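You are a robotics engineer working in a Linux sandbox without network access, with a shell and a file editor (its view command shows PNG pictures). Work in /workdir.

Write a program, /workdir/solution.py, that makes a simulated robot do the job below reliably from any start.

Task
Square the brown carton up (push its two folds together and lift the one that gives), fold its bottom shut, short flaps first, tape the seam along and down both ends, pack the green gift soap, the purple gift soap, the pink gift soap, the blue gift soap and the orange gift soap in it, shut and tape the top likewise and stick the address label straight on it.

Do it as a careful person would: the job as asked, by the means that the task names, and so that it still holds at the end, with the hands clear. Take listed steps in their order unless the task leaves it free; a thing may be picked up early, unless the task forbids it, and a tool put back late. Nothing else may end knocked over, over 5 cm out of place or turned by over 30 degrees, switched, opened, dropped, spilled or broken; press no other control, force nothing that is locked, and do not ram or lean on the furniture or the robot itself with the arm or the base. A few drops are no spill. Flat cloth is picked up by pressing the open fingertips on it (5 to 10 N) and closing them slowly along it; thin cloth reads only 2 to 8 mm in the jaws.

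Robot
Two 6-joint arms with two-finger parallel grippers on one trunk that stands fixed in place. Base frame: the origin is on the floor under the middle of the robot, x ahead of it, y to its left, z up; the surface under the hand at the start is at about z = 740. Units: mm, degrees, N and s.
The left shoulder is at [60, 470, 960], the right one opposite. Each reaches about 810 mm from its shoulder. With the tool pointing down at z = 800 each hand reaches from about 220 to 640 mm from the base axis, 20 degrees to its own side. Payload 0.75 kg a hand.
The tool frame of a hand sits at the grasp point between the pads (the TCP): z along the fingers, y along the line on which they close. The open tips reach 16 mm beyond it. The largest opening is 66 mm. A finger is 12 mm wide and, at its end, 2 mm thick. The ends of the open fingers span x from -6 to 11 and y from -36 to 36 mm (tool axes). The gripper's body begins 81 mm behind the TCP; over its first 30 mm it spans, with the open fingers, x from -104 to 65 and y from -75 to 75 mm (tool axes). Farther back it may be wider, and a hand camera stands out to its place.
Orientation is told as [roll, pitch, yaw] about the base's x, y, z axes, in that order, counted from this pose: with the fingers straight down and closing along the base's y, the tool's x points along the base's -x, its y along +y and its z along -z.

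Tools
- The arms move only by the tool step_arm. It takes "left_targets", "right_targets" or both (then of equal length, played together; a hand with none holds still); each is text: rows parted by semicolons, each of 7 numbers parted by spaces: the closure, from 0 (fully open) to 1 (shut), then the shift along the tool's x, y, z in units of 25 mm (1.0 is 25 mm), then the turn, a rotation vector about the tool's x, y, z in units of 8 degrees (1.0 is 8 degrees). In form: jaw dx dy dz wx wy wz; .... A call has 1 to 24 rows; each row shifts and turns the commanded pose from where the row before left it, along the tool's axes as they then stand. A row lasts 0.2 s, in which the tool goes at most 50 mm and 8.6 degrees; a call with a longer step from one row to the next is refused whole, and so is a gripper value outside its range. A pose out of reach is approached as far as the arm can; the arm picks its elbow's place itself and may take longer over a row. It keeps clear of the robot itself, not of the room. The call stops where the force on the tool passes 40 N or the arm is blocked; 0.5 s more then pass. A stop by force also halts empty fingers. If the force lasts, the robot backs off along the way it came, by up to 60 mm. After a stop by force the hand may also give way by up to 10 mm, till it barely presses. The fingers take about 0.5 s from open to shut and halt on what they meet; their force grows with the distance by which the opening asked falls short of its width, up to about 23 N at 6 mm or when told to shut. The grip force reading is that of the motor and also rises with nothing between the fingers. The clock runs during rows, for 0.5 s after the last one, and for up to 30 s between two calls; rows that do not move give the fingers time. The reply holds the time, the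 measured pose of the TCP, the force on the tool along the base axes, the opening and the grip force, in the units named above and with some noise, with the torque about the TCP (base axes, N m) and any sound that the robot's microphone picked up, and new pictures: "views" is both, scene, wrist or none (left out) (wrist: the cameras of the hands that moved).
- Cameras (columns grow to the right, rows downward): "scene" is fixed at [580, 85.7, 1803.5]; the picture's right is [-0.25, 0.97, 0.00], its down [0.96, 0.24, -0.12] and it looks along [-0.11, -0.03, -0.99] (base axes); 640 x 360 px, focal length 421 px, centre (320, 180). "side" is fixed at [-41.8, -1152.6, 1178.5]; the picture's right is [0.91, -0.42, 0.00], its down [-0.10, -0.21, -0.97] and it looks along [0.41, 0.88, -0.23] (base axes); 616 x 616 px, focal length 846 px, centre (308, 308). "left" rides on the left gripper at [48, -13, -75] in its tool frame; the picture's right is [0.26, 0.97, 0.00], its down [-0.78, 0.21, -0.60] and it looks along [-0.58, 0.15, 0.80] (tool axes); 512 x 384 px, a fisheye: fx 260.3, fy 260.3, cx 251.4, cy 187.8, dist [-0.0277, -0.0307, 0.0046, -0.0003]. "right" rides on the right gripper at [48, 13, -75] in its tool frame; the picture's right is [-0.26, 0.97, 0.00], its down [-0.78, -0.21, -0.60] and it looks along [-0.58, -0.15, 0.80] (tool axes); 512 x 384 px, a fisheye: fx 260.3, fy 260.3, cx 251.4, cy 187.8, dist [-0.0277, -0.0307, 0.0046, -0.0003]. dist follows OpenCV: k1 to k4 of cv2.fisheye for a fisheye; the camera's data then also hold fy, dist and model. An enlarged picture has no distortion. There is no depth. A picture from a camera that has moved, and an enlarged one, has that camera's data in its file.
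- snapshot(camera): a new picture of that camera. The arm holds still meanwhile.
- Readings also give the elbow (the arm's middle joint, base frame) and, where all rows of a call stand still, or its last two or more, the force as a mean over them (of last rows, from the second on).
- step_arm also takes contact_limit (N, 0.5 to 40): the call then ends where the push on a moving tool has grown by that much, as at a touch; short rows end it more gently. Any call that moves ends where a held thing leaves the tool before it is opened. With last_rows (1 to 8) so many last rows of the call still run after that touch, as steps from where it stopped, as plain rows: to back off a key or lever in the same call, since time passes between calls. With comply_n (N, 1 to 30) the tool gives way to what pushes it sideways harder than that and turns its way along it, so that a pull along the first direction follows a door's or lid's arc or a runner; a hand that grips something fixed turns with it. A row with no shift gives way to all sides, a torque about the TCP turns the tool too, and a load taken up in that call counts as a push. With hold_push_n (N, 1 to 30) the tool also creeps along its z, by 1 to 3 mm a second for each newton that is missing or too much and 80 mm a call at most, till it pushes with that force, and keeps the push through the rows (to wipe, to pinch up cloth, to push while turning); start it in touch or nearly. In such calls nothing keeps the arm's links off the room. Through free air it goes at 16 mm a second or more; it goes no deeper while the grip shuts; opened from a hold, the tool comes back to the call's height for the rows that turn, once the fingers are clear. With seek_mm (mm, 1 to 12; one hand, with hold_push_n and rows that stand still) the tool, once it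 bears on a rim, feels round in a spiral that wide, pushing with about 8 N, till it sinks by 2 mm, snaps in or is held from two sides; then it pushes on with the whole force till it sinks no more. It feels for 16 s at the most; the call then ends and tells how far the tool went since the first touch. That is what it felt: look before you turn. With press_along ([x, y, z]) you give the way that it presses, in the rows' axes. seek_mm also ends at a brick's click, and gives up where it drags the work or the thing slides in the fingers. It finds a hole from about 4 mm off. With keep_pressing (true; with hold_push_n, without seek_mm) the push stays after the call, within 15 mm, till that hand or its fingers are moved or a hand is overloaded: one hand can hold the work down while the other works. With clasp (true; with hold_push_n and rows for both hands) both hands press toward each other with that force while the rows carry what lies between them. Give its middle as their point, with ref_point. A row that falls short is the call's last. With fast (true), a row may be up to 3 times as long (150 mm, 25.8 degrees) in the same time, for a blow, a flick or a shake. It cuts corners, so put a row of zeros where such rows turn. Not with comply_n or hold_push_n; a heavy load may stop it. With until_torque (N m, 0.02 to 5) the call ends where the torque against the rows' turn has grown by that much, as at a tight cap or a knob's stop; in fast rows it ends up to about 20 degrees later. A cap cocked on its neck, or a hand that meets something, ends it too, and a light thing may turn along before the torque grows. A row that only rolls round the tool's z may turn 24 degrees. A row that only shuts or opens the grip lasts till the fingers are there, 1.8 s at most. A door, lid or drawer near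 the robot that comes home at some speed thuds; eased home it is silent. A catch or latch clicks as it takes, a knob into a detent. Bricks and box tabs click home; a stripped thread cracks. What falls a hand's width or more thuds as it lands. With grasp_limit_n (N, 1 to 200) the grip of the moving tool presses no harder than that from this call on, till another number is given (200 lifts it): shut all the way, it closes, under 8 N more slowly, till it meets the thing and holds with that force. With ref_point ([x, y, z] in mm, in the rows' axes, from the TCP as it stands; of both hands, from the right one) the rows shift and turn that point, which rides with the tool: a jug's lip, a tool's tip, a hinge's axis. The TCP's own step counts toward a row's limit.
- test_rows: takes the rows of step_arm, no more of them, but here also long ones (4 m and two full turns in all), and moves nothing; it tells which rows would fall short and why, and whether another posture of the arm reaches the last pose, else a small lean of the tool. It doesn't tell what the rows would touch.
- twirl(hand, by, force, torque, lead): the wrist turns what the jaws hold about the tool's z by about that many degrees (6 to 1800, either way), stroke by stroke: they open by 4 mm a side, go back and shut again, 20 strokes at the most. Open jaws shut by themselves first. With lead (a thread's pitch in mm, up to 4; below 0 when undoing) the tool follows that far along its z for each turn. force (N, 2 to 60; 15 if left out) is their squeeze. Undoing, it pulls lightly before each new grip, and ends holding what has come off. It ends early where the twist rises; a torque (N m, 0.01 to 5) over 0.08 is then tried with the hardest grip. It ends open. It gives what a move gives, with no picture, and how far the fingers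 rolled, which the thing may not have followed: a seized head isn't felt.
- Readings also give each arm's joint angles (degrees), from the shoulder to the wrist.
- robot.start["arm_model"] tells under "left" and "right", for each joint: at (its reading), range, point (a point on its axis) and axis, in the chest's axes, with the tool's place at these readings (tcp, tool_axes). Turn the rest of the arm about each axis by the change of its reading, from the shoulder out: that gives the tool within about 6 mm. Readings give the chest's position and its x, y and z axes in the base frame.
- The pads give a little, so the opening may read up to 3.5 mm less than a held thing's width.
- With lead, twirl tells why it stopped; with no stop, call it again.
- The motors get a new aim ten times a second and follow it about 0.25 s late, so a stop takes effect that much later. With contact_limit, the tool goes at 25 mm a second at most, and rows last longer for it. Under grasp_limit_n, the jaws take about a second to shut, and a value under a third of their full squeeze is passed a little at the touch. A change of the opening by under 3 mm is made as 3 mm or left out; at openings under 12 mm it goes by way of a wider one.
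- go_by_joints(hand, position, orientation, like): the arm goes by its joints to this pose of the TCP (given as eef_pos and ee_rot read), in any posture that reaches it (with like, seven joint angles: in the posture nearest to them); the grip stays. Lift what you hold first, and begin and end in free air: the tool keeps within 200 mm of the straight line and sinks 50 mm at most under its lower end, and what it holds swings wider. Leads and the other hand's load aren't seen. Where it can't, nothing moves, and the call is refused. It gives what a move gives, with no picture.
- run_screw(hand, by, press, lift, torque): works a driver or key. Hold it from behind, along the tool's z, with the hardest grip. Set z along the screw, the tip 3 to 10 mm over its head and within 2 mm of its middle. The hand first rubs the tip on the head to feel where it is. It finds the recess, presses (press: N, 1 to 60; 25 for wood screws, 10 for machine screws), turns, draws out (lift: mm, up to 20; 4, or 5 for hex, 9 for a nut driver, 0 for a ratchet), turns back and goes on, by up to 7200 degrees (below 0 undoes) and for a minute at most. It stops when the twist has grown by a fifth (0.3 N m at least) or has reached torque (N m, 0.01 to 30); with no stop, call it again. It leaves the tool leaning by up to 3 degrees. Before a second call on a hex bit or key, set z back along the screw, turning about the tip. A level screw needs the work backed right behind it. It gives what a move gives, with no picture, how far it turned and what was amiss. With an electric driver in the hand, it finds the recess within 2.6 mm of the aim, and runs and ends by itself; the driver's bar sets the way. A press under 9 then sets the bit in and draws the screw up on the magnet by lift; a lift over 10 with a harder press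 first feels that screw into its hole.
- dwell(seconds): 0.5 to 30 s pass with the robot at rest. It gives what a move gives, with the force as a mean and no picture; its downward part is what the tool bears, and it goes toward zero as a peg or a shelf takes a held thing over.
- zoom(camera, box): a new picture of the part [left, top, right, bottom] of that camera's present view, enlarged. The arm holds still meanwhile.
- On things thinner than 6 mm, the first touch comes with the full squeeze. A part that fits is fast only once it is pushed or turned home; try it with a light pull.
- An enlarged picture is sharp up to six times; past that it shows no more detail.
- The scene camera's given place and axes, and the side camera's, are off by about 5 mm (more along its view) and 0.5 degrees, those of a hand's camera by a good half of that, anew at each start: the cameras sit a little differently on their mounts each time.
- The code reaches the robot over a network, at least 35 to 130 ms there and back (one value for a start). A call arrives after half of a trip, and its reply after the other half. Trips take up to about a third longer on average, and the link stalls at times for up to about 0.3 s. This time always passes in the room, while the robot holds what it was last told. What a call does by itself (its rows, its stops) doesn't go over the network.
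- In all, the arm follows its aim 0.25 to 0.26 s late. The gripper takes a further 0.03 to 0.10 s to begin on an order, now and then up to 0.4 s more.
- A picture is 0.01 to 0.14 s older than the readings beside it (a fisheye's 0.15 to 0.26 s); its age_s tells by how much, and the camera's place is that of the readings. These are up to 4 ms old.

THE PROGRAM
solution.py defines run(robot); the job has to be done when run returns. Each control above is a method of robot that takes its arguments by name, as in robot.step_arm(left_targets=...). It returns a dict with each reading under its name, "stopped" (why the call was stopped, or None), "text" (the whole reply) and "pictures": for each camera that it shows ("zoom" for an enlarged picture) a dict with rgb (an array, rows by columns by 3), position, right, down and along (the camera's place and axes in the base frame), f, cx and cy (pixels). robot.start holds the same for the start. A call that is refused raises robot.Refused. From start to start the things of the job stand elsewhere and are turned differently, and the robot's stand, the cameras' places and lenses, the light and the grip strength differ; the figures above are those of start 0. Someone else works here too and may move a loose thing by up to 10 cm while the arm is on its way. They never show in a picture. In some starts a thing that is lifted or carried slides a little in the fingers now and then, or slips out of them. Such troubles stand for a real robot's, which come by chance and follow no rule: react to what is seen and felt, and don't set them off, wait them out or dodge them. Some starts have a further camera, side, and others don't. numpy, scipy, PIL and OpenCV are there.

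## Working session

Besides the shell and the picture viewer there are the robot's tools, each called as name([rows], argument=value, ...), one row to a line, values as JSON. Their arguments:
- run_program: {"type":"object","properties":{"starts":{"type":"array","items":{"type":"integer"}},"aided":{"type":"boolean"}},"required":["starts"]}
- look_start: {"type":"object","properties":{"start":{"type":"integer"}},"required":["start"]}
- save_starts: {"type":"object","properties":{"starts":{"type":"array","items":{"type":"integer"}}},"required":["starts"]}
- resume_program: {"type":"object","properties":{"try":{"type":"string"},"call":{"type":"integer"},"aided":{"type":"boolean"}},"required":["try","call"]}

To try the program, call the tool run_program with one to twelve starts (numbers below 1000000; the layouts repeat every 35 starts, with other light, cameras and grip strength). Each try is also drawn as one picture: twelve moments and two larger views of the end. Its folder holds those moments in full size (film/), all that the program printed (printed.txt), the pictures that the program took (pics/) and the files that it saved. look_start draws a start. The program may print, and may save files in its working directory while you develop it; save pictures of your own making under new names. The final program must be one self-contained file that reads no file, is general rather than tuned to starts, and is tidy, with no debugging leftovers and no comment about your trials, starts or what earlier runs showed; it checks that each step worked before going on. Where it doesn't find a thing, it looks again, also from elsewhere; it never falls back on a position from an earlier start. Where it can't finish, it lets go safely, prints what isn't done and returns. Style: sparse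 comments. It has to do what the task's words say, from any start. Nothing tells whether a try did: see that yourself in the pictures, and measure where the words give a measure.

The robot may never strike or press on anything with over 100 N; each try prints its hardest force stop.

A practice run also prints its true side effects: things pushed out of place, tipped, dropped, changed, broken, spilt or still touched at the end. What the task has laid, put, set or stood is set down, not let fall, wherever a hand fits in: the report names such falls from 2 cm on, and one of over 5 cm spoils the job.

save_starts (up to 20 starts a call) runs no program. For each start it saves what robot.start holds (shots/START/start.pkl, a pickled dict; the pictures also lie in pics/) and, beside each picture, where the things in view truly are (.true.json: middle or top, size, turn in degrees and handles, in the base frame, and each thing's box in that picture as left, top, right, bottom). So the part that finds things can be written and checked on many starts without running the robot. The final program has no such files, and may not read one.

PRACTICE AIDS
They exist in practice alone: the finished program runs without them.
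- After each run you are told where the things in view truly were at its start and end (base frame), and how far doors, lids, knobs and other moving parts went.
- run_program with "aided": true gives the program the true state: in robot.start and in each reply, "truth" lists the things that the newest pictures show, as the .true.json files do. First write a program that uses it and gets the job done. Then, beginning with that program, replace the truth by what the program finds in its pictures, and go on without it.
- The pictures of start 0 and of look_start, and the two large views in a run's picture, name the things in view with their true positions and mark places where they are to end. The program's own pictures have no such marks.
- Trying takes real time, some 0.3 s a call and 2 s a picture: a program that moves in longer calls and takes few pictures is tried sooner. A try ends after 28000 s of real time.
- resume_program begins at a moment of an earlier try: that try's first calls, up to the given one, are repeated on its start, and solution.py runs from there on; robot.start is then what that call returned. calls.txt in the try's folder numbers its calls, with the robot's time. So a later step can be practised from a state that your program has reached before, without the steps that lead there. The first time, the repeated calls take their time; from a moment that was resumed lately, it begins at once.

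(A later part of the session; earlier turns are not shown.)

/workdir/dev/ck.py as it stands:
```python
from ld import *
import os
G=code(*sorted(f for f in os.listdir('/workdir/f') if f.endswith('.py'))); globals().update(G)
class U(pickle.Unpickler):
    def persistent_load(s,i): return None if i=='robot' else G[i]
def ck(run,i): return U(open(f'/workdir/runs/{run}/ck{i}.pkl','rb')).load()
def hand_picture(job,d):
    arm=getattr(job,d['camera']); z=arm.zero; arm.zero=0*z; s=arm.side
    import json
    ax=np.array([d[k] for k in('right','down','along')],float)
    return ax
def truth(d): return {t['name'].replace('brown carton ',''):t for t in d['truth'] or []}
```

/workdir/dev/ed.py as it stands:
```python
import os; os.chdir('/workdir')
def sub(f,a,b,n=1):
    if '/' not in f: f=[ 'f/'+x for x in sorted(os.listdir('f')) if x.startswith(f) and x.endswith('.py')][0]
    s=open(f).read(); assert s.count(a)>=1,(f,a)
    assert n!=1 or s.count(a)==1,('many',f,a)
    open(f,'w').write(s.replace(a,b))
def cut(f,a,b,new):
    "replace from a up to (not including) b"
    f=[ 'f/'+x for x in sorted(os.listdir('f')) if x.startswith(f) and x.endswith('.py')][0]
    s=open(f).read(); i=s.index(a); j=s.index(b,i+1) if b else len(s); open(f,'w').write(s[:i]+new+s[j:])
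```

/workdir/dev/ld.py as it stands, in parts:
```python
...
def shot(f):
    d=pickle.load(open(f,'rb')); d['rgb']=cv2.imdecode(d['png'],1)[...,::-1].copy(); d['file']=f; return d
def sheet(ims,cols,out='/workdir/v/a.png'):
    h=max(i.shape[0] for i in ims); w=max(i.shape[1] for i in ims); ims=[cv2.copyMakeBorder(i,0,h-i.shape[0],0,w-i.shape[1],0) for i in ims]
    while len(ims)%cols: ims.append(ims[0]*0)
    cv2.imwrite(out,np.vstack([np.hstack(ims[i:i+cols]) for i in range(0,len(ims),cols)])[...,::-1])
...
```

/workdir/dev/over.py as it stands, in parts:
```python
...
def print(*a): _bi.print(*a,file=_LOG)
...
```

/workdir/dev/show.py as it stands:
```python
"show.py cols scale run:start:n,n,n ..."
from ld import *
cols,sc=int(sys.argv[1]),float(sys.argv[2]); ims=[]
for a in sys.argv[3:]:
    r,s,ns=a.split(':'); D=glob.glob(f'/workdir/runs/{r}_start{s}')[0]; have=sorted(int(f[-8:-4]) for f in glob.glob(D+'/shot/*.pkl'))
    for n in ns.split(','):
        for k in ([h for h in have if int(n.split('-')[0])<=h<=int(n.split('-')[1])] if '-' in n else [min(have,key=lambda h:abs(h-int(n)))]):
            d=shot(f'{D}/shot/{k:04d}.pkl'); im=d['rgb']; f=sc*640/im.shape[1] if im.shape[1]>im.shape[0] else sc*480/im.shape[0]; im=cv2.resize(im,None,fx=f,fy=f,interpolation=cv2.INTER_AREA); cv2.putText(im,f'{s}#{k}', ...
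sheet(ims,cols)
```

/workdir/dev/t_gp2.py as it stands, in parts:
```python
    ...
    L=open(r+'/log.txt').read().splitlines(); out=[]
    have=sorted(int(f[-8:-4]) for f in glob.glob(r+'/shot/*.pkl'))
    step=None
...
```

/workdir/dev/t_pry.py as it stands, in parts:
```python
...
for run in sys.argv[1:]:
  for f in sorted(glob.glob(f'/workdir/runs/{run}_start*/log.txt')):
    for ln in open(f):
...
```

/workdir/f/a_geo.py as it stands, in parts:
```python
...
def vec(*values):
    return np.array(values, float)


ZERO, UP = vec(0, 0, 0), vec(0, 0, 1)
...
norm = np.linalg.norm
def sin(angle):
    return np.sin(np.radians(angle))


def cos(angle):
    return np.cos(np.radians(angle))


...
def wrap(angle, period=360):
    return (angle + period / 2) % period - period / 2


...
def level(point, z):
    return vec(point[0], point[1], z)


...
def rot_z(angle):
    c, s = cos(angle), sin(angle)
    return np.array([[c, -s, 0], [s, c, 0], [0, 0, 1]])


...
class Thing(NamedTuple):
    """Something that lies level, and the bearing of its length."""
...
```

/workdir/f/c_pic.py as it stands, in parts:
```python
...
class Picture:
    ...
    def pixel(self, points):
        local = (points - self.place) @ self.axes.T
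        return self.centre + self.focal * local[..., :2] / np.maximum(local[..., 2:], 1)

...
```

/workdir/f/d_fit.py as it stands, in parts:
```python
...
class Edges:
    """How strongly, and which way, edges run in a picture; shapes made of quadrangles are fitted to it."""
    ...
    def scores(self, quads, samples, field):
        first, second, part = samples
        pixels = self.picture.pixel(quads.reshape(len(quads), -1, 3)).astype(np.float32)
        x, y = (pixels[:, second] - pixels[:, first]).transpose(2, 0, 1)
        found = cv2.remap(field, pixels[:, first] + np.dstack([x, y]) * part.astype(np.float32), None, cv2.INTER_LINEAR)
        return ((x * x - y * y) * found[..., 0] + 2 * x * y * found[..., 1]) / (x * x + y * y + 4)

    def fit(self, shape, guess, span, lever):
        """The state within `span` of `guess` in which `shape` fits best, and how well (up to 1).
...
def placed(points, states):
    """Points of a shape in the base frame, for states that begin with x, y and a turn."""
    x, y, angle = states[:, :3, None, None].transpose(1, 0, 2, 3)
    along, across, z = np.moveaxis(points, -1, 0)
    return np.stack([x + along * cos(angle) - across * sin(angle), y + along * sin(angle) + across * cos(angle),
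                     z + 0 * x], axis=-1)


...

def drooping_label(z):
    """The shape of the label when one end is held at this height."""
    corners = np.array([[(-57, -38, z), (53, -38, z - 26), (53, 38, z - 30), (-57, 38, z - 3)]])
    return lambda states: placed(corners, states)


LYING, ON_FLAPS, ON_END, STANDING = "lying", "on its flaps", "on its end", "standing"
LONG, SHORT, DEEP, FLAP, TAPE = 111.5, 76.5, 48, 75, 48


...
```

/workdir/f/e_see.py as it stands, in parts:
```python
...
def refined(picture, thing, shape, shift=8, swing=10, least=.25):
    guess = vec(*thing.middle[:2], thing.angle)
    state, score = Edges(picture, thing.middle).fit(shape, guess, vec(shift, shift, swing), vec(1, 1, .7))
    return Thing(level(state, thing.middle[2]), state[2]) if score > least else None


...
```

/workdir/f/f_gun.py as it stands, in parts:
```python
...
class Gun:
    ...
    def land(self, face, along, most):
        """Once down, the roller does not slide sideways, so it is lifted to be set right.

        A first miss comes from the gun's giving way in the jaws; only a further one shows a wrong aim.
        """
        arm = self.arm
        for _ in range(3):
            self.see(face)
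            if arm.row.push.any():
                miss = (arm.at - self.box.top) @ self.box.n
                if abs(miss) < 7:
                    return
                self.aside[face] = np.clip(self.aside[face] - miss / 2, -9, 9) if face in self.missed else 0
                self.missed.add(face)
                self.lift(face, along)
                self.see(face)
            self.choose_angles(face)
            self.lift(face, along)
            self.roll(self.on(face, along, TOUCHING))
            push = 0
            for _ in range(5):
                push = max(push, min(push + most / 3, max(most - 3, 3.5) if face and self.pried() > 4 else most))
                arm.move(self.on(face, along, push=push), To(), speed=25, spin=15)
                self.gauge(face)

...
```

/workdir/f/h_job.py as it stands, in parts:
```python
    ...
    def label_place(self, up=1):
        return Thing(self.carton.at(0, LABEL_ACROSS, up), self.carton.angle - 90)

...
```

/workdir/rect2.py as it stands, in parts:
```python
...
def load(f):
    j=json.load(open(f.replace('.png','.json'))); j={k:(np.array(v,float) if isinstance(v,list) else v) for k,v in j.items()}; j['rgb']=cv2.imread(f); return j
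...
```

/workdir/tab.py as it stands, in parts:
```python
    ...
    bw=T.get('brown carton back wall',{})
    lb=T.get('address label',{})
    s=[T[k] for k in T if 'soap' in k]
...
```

```bash
cd /workdir/dev && cat ld.py | head -30; cat > t_lab2.py <<'E'
import sys,glob,re
from ck import *
ims=[]
for run in sys.argv[1:]:
  for d in sorted(glob.glob(f'/workdir/runs/{run}_start*')):
    name=d.split('/')[-1]
    if not os.path.exists(d+'/ck18.pkl'): continue
    n,off,job=ck(name,18); out=[]
    shots=[f for f in sorted(glob.glob(d+'/shot/*.pkl')) if int(f[-8:-4])>n]
    for k,f in enumerate(shots[:3]):
        s=pickle.load(open(f,'rb')); t=truth(s); L=t.get('address label'); C=t.get('brown carton')
        s['rgb']=cv2.imdecode(s['png'],1)[...,::-1]; p=Picture(s,job.eye.error)
        place=job.label_place(47)
        if k==0: out.append('feeder %s'%(L and L.get('turn',L.get('yaw')))); continue
        tr=wrap(L.get('turn',L.get('yaw'))-90-place.angle,180) if L else np.nan
        out.append('true %.0f tilt %s'%(tr,L and L.get('tilt')))
        if k==1:
            held=refined(p,place,drooping_label(place.middle[2]+2),20,15); out.append('est %.1f'%(held.angle-place.angle))
            im=np.ascontiguousarray(p.rgb); q=p.pixel(drooping_label(place.middle[2]+2)(np.array([[*held.middle[:2],held.angle]]))[0,0])
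            cv2.polylines(im,[np.int32(q)],True,(255,0,0),1); c=q.mean(0).astype(int); im=cv2.getRectSubPix(im,(300,300),tuple(map(float,c))); cv2.putText(im,name[9:],(4,16),0,.6,(255,255,0),2); ims.append(im)
    print(name,'cam',p.place.round(),*out)
ims+=[ims[0]*0]*(-len(ims)%6)
cv2.imwrite('/workdir/v/a.png',np.vstack([np.hstack(ims[i:i+6]) for i in range(0,len(ims),6)])[...,::-1])
E
python3 t_lab2.py 133 134
```

```text
import sys,glob,pickle,numpy as np,cv2
def code(*names):
    G={}
    exec(compile(''.join(open('/workdir/f/'+n).read() for n in names),'sol','exec'),G); return G
def shot(f):
    d=pickle.load(open(f,'rb')); d['rgb']=cv2.imdecode(d['png'],1)[...,::-1].copy(); d['file']=f; return d
def sheet(ims,cols,out='/workdir/v/a.png'):
    h=max(i.shape[0] for i in ims); w=max(i.shape[1] for i in ims); ims=[cv2.copyMakeBorder(i,0,h-i.shape[0],0,w-i.shape[1],0) for i in ims]
    while len(ims)%cols: ims.append(ims[0]*0)
    cv2.imwrite(out,np.vstack([np.hstack(ims[i:i+cols]) for i in range(0,len(ims),cols)])[...,::-1])
np.set_printoptions(precision=1,suppress=True,linewidth=170)
def old(run,n):
    import json
    f=f'/workdir/runs/{run}_start20/pics/{n:03d}_zoom'; d=json.load(open(f+'.json')); d['rgb']=cv2.imread(f+'.png')[...,::-1].copy(); return d
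def draw(G,pic,quads,im=None,col=(0,255,255),txt=None):
    im=pic.rgb.copy() if im is None else im; E=G['Edges'].__new__(G['Edges']); E.picture=pic
    a,b,t=E.visible(quads); c=quads.reshape(-1,3)
    for p in pic.pixel(c[a]+(c[b]-c[a])*t): cv2.circle(im,(int(round(p[0])),int(round(p[1]))),1,col,-1)
    if txt: cv2.putText(im,txt,(102,16),0,.55,(255,255,0),2)
    return im
def overviews():
    import json
    O={}
    for s in (30,5,13,22):
        f=f'/workdir/runs/104_start{s}/pics/'; n=sorted(glob.glob(f+'*scene.png'))[1][:-4]; d=json.load(open(n+'.json')); d['rgb']=cv2.imread(n+'.png')[...,::-1].copy(); O[s]=d
    for r in sorted(glob.glob('/workdir/runs/1*_start*')):
        for f in sorted(glob.glob(r+'/shot/000*.pkl')):
            d=shot(f)
            if d['camera']=='scene' and d['f']<500: O[int(r.split('start')[1])]=d; break
    return O
133_start104 cam [ 475.   29. 1842.] feeder -91.0 true -4 tilt 19 est -5.2 true -1 tilt 0
133_start109 cam [  36.  -87. 1878.] feeder -91.0 true -3 tilt 19 est 1.0 true -6 tilt 0
133_start112 cam [ 104.  138. 1870.] feeder -90.0 true -3 tilt 19 est -2.9 true -2 tilt 0
133_start116 cam [ 132. -104. 1877.] feeder -92.0 true -2 tilt 19 est 0.7 true -5 tilt 0
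133_start119 cam [ 195.  320. 1791.] feeder -89.0 true -1 tilt 20 est -4.7 true 3 tilt 0
133_start122 cam [ 180. -109. 1878.] feeder -88.0 true -1 tilt 20 est 1.6 true -5 tilt 0
133_start124 cam [ 267.  122. 1805.] feeder -91.0 true -2 tilt 19 est -4.5 true -0 tilt 0
133_start126 cam [ 499.  -30. 1832.] feeder -88.0 true -2 tilt 20 est -4.5 true 1 tilt 0
133_start128 cam [ 183.  300. 1770.] feeder -91.0 true -2 tilt 19 est -5.2 true 0 tilt 0
133_start133 cam [ 243.  -55. 1828.] feeder -87.0 true -2 tilt 19 est -2.7 true -1 tilt 0
133_start137 cam [  94.   95. 1835.] feeder -91.0 true -2 tilt 19 est -3.1 true -1 tilt 0
133_start169 cam [ 495. -202. 1817.] feeder -91.0 true -2 tilt 19 est -4.0 true 1 tilt 1
134_start105 cam [ 211. -162. 1781.] feeder -90.0 true -3 tilt 19 est 0.9 true -6 tilt 0
134_start106 cam [  83.  180. 1785.] feeder -91.0 true -1 tilt 19 est -3.0 true -0 tilt 0
134_start107 cam [ 188.   12. 1838.] feeder -92.0 true -2 tilt 19 est -1.2 true -3 tilt 0
134_start108 cam [  47.  161. 1766.] feeder -90.0 true -2 tilt 19 est -0.3 true -1 tilt 0
134_start110 cam [ 244.   84. 1807.] feeder -90.0 true -2 tilt 19 est -3.7 true -1 tilt 0
134_start111 cam [ 228.    4. 1862.] feeder -91.0 true -2 tilt 19 est -3.2 true -1 tilt 0
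134_start114 cam [ 224.  -75. 1824.] feeder -90.0 true -2 tilt 19 est -1.2 true -3 tilt 0
134_start115 cam [ 180.  -82. 1811.] feeder -90.0 true -2 tilt 21 est 0.3 true -5 tilt 0
134_start117 cam [ 554. -200. 2170.] feeder -88.0 true -1 tilt 19 est -4.0 true 1 tilt 0
134_start118 cam [ 124.  143. 1754.] feeder -89.0 true -2 tilt 20 est -4.3 true 1 tilt 0
134_start120 cam [  38. -184. 1793.] feeder -88.0 true -2 tilt 20 est 2.1 true -6 tilt 0
134_start130 cam [  95.  235. 1786.] feeder -90.0 true -2 tilt 19 est -3.8 true -1 tilt 0
```

View /workdir/v/a.png

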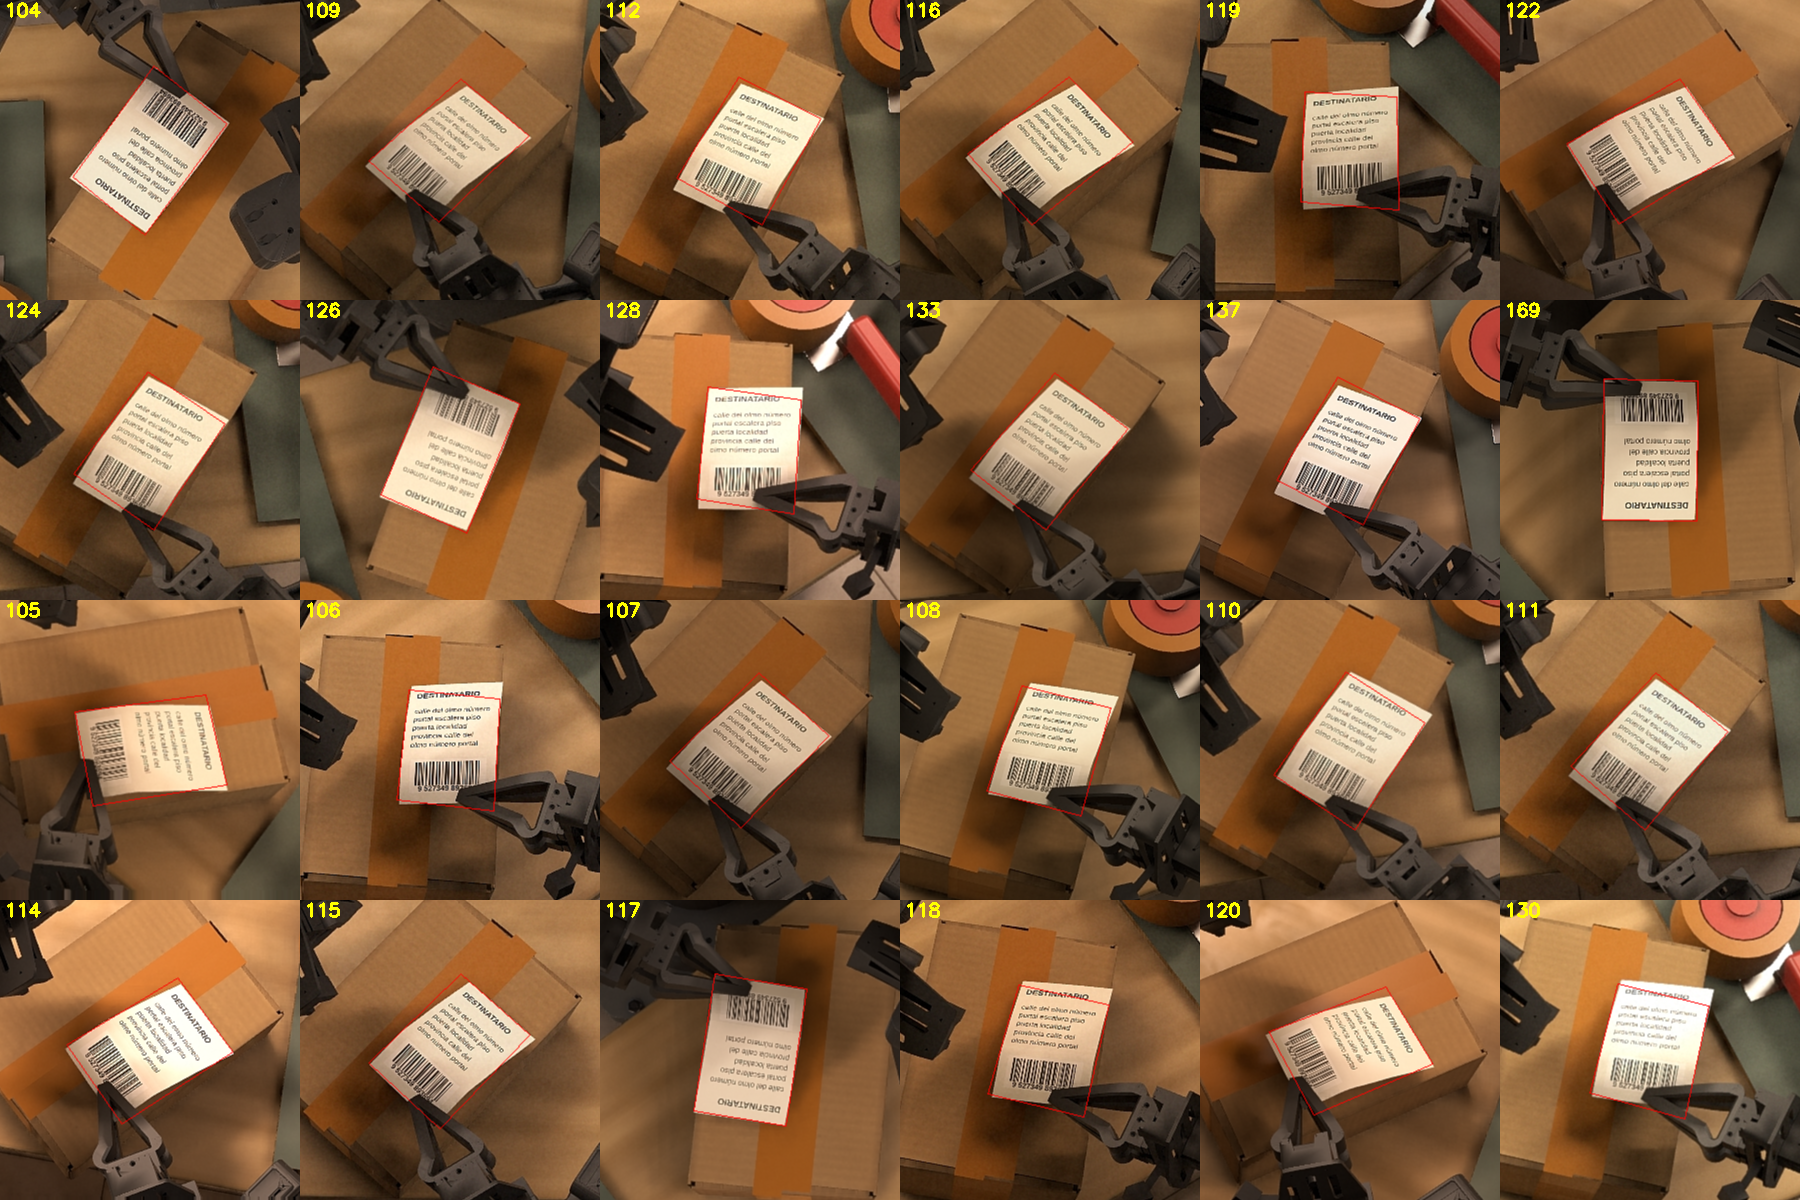

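```bash
cd /workdir/dev && cat > t_lab3.py <<'E'
import sys,glob,re
from ck import *
from scipy.optimize import minimize
D=[]
for run in ('130','132','133','134'):
  for d in sorted(glob.glob(f'/workdir/runs/{run}_start*')):
    name=d.split('/')[-1]
    if not os.path.exists(d+'/ck18.pkl'): continue
    n,off,job=ck(name,18)
    shots=[f for f in sorted(glob.glob(d+'/shot/*.pkl')) if int(f[-8:-4])>n]
    s=shot(shots[1]); L=truth(s).get('address label'); F=truth(shot(shots[-1])).get('address label')
    if not L or L['tilt']<10: continue
    p=Picture(s,job.eye.error); place=job.label_place(47)
    D.append(dict(name=name,p=p,E=Edges(p,place.middle),place=place,c=vec(*L['centre'])-off*vec(1,1,0),a=place.angle+wrap(L['turn']-90-place.angle,180) if 'turn' in L else place.angle+wrap(L['yaw']-90-place.angle,180),F=F,off=off))
pickle.dump([(d['name'],) for d in D],open('/tmp/x.pk','wb'))
print(len(D),'centre',np.mean([(d['c']-d['place'].middle)@rot_z(d['place'].angle) for d in D],0),np.std([(d['c']-d['place'].middle)@rot_z(d['place'].angle) for d in D],0))
def quads(P,z):
    z0,s1,s2,s3,c,sh=P; pts=[]; x=-55; zz=z+z0
    for s in (None,s1,s2,s3):
        if s is not None: x+=38*cos(s); zz-=38*sin(s)
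        pts.append([(x-sh*b,b*38*cos(c),zz-b*38*sin(c)) for b in (-1,1)])
    return np.array([[a[0],b[0],b[1],a[1]] for a,b in zip(pts,pts[1:])])
first=np.repeat([0,4,8,2,6,10,3,9],[5]*6+[10]*2); second=np.repeat([1,5,9,3,7,11,0,10],[5]*6+[10]*2); part=np.concatenate([(np.arange(k)+.5)/k for k in [5]*6+[10]*2])[:,None]
def score(d,P,st): return d['E'].scores(placed(quads(P,d['place'].middle[2]+2),st[None]),(first,second,part),d['f']).mean()
P=vec(0,10,19,25,0,0)
for d in D: d['st']=vec(*d['c'][:2],d['a'])
for blur in (4,3,2,1.5,1,1):
    for d in D: d['f']=cv2.GaussianBlur(d['E'].field,(0,0),blur*d['E'].scale)
    for d in D: d['st']=minimize(lambda s:-score(d,P,s)+.02*(s[2]-d['a'])**2+.0005*norm(s[:2]-d['c'][:2])**2,d['st'],method='Nelder-Mead',options=dict(initial_simplex=d['st']+np.vstack([ZERO,2*np.eye(3)]))).x
    P=minimize(lambda P:-np.mean([score(d,P,d['st']) for d in D]),P,method='Nelder-Mead',options=dict(initial_simplex=P+np.vstack([np.zeros(6),4*np.eye(6)]),maxfev=600)).x
    print(blur,P,'%.3f'%np.mean([score(d,P,d['st']) for d in D]),np.std([d['st'][2]-d['a'] for d in D]).round(2))
print(quads(P,0).round())
ims=[]
for d in D[-24:]:
    im=d['p'].rgb.copy(); q=d['p'].pixel(placed(quads(P,d['place'].middle[2]+2),d['st'][None])[0]); cv2.polylines(im,list(np.int32(q.round())),True,(255,0,0),1); ims.append(cv2.getRectSubPix(im,(220,220),tuple(q.mean((0,1)))))
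sheet(ims,8)
E
OMP_NUM_THREADS=1 python3 t_lab3.py
```

```text
40 centre [ -0.1  -4.1 -11.7] [2.3 2.6 2.3]
4 [-2.3 -6.7 30.3 -0.1 11.6  1.9] 0.249 0.11
3 [ -7.4 -14.2  24.4   4.9  13.1   0.8] 0.327 0.13
2 [ -9.2 -15.1  21.8   5.   13.7   0.7] 0.450 0.18
1.5 [ -9.1 -13.6  18.9   8.5  14.1   0.7] 0.547 0.24
1 [ -8.8 -12.   17.8   9.5  14.3   0.8] 0.669 0.34
1 [ -8.9 -11.3  17.1   9.6  14.2   0.9] 0.674 0.35
[[[-54. -37.   0.]
  [-17. -37.   8.]
  [-19.  37. -11.]
  [-56.  37. -18.]]

 [[-17. -37.   8.]
  [ 19. -37.  -3.]
  [ 18.  37. -22.]
  [-19.  37. -11.]]

 [[ 19. -37.  -3.]
  [ 57. -37. -10.]
  [ 55.  37. -28.]
  [ 18.  37. -22.]]]
```

View /workdir/v/a.png

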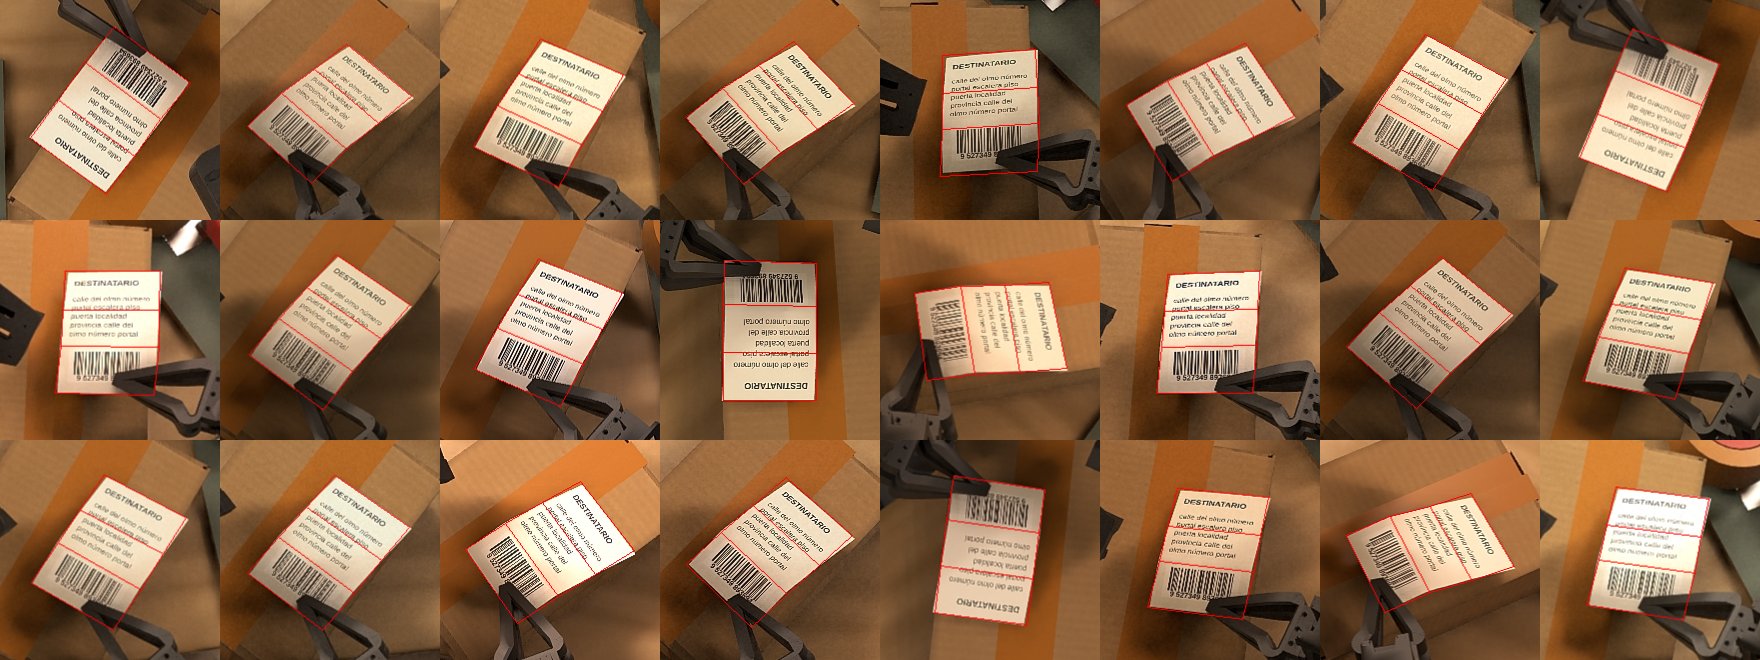

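```bash
cd /workdir/dev && sed -n '1,/^pickle.dump/p' t_lab3.py > t_lab4.py && cat >> t_lab4.py <<'E'
def new(z):
    held=np.array([(-54,-37,z),(-17,-37,z+8),(57,-37,z-11)]); free=held+(-2,74,-18)
    quads=np.array([[held[i],held[i+1],free[i+1],free[i]] for i in (0,1)])
    return lambda states: placed(quads,states)
R=[]
for d in D:
    pl=d['place']; z=pl.middle[2]+2; F=d['F']
    o=refined(d['p'],pl,drooping_label(z),20,15)
    st,sc=d['E'].fit(new(z),vec(*pl.middle[:2],pl.angle),vec(20,20,15),vec(1,1,.7)); n=Thing(level(st,pl.middle[2]),st[2])
    if not F or F['tilt']>3: continue
    fin=Thing(vec(*F['centre'])-d['off']*vec(1,1,0),pl.angle+wrap(F.get('turn',F.get('yaw'))-90-pl.angle,180))
    # where the stuck label is in terms of the held pose, told in the new estimate's frame
    mid=o.middle+rot_z(o.angle-pl.angle)@(fin.middle-pl.middle); ang=fin.angle+o.angle-pl.angle
    R.append((*((mid-n.middle)@rot_z(n.angle))[:2],ang-n.angle,sc,n.angle-d['a'],*((fin.middle-pl.middle)@rot_z(pl.angle))[:2],fin.angle-pl.angle))
R=np.array(R); np.set_printoptions(precision=2); print(len(R)); print(R.mean(0)); print(R.std(0)); print(R.min(0)); print(R.max(0))
E
OMP_NUM_THREADS=1 python3 t_lab4.py
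```

```text
40
[-0.58  0.71  0.24  0.59 -1.96 -3.31  1.47 -1.05]
[2.38 1.93 0.99 0.04 0.65 4.37 2.05 2.62]
[ -5.93  -4.79  -1.43   0.46  -3.74 -14.01  -4.24  -6.06]
[ 4.45  4.33  3.37  0.65 -0.5   4.64  5.68  3.4 ]
```

```bash
cd /workdir/dev && python3 - <<'E'
from ed import *
cut('d','def drooping_label','LYING, ON_FLAPS','''def drooping_label(z):
    """The shape of the label when one corner is held at this height."""
    held = np.array([(-54, -37, z), (-17, -37, z + 8), (57, -37, z - 11)])
    free = held + (-2, 74, -18)
    quads = np.array([[held[i], held[i + 1], free[i + 1], free[i]] for i in (0, 1)])
    return lambda states: placed(quads, states)


''')
sub('f','if abs(miss) < 7:','if -7 < miss < 7 + max(self.aside[face], 0):')
E
cd /workdir; sed -n '/== 15/,/== 17/p' runs/134_start108/log.txt | cut -c1-210; cd dev; python3 show.py 4 1 134:107:826,830-894 134:108:640-665
```

```text
#569 == 15 move it back t980 real1168
#578 gap 2.3 N 32.7 lag [ 0.6 -0.4 -1. ]
#582 followed 3 l at [76. -7. 37.] lag [ 5. -1. -1.] push [ 4.  1. -2.]
#587 look standi [393 -54  55  91  -3  -1 -21 -27] moved [8 5 3] true-est [-1.   0.5 -1. ] 1 w88 b[90 ? ? 90] t[-0 1 -27 -19]
#587 == 16 fold the top t1013 real1202
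#612 followed 16 l at [72. -9. -6.] lag [ 2. -1. -5.] push [  3.  -0. -11.] r at [-55.  -9. -13.] lag [-1. -1. -1.] push [-2.  0. -9.]
#618 followed 6 r at [-17. -14. -17.] lag [-17.   4.  -1.] push [ -3.   1. -15.]
#636 followed 12 l at [49. 27. 18.] lag [ 1.  2. -1.] push [ 3. -6. -6.]
#640 followed 3 l at [51. 27.  6.] lag [-1.  2. -2.] push [ 3.  3. -3.]
#656 FORCE r 28 [-14. -16.  19.] [  38.   24.  116.   99.   34. -131.] ['fold_top', 'follow', 'follow']
#657 FORCE r 30 [-12. -17.  22.] [  38.   24.  116.   99.   34. -132.] ['fold_top', 'follow', 'follow']
#658 followed 11 r at [ 18. -26.  14.] lag [  2.  -2. -10.] push [  0.   5. -13.]
#662 look standi [449 -46  39  91  85  85  52 -12] moved [ 56   8 -15] true-est [-2.1 -2.  -1. ] 1 w88 b[90 ? 90 90] t[88 86 -7 51]
#662 TROUBLE a long flap stands up ['fold_top:1810', 'leave_long_flaps:1472'] l[ 339.  633. 1282.] gap0.0 r[ 354. -598. 1282.] gap0.0
#664 w? b[? ? ? ?] t[? ? ? ?]
#665 look standi [449 -47  39  93  90  85  52  -8] moved [ 1 -1  0]  w? b[? ? ? ?] t[? ? ? ?]
#671 followed 2 l at [50. 36. 31.] lag [ 0. -2. -0.] push [ 1.  0. -1.]
#673 followed 2 l at [49. 28.  8.] lag [ 1.  1. -4.] push [ 1. -0. -2.]
#694 followed 13 r at [ 18. -25.  11.] lag [ 2. -3. -7.] push [ -1.  -5. -11.]
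#698 look standi [457 -53  36  93  85  85  49  52] moved [ 7 -7 -3] true-est [ 1.4  0.7 -1. ] 1 w88 b[? ? 90 90] t[88 88 52 53]
#698 == 17 tape the top t1195 real1489
```

View /workdir/v/a.png

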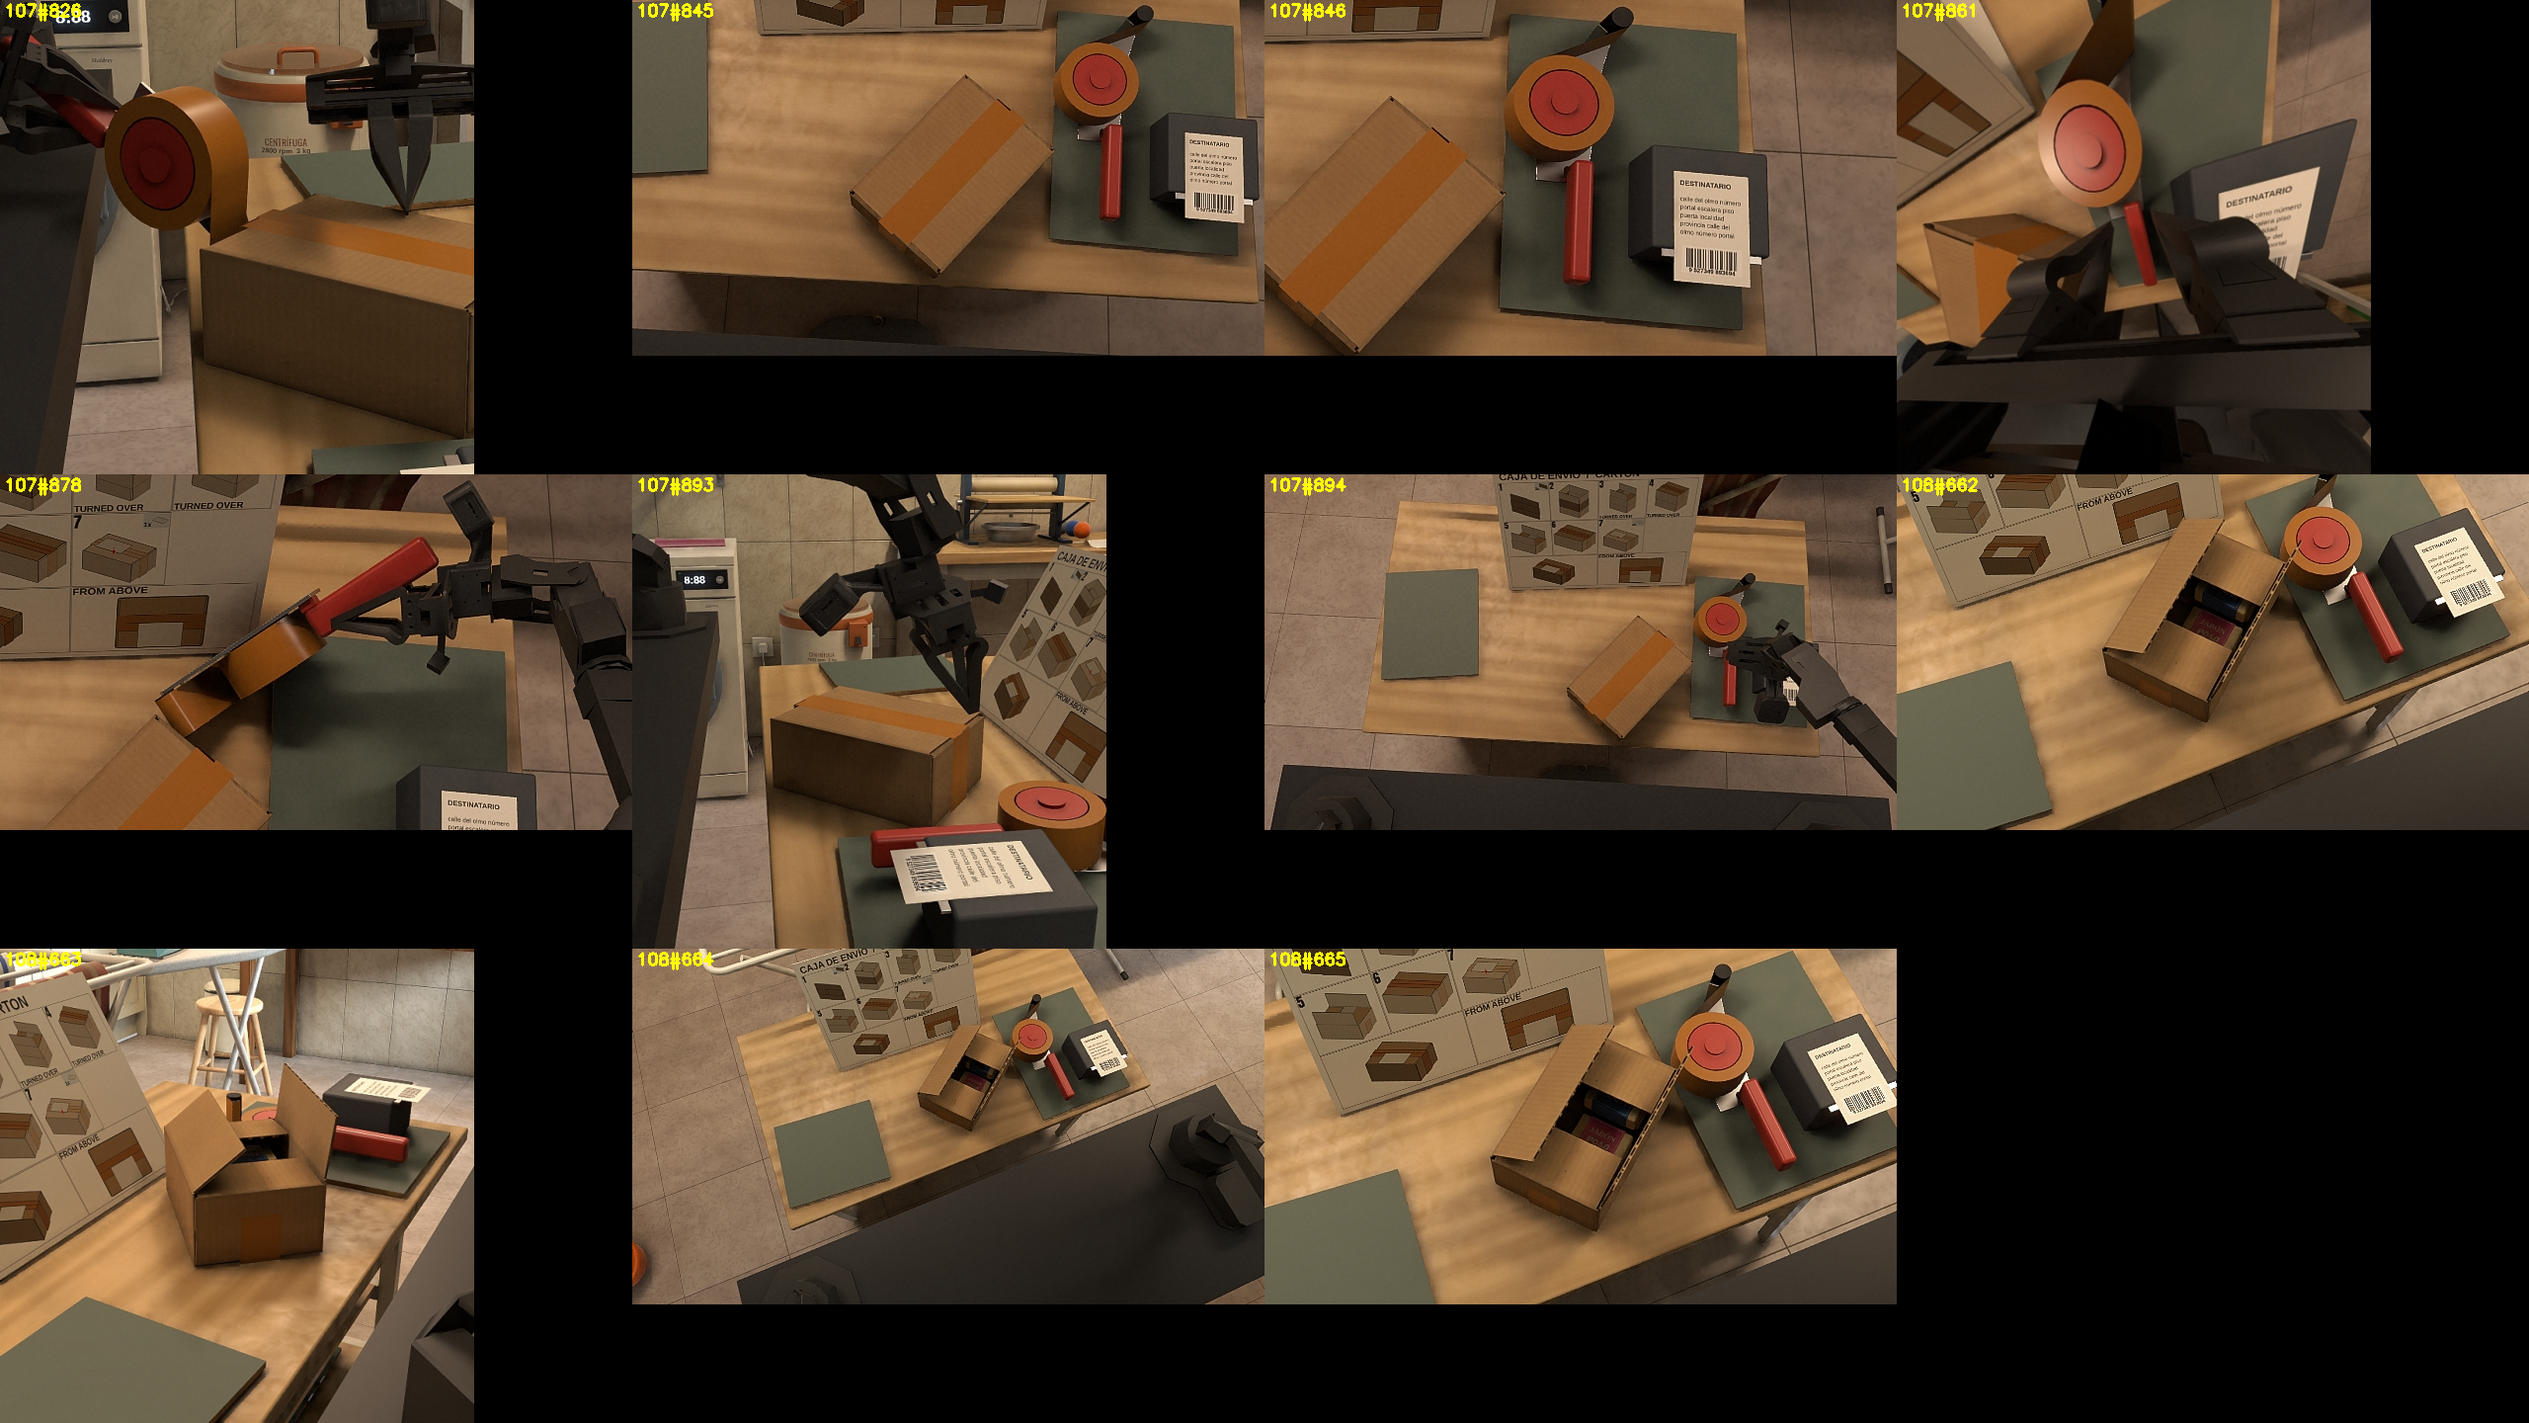

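```bash
cd /workdir && ls && ls f bak | head -60 && wc -l f/*.py && cat mk3.sh && cat dev/all.sh
```

```text
__pycache__
bak
camfit.py
dev
dry.py
f
hist.py
idfit.py
last.sh
lib1.py
mk.sh
mk2.sh
mk3.sh
mont.py
pics
rect.py
rect2.py
runs
shots
side.sh
solution.py
src
start0
t1.py
t10.py
t2.py
t3.py
t4.py
t5.py
t6.py
t7.py
t8.py
t9.py
tab.py
tab2.py
v
bak:
120
124
126
128
130
132
133
134

f:
a_geo.py
b_arm.py
c_pic.py
d_fit.py
e_see.py
f_gun.py
g_job.py
h_job.py
i_run.py
  142 f/a_geo.py
  419 f/b_arm.py
  153 f/c_pic.py
  161 f/d_fit.py
  109 f/e_see.py
  184 f/f_gun.py
  419 f/g_job.py
  330 f/h_job.py
   14 f/i_run.py
 1931 total
#!/bin/bash
# mk3.sh 'args of drive'
cd /workdir; cat f/*.py dev/over.py dev/log.py $2 > solution.py; printf "\ndef run(robot): drive(robot,$1)\n" >> solution.py; python3 -m py_compile solution.py
#!/bin/bash
cd /workdir/dev; export OMP_NUM_THREADS=1
python3 dry2.py $(seq 0 17) > /tmp/d1.txt 2>&1 & python3 dry2.py $(seq 18 34) > /tmp/d2.txt 2>&1; wait; cat /tmp/d1.txt /tmp/d2.txt | cut -c1-260
```

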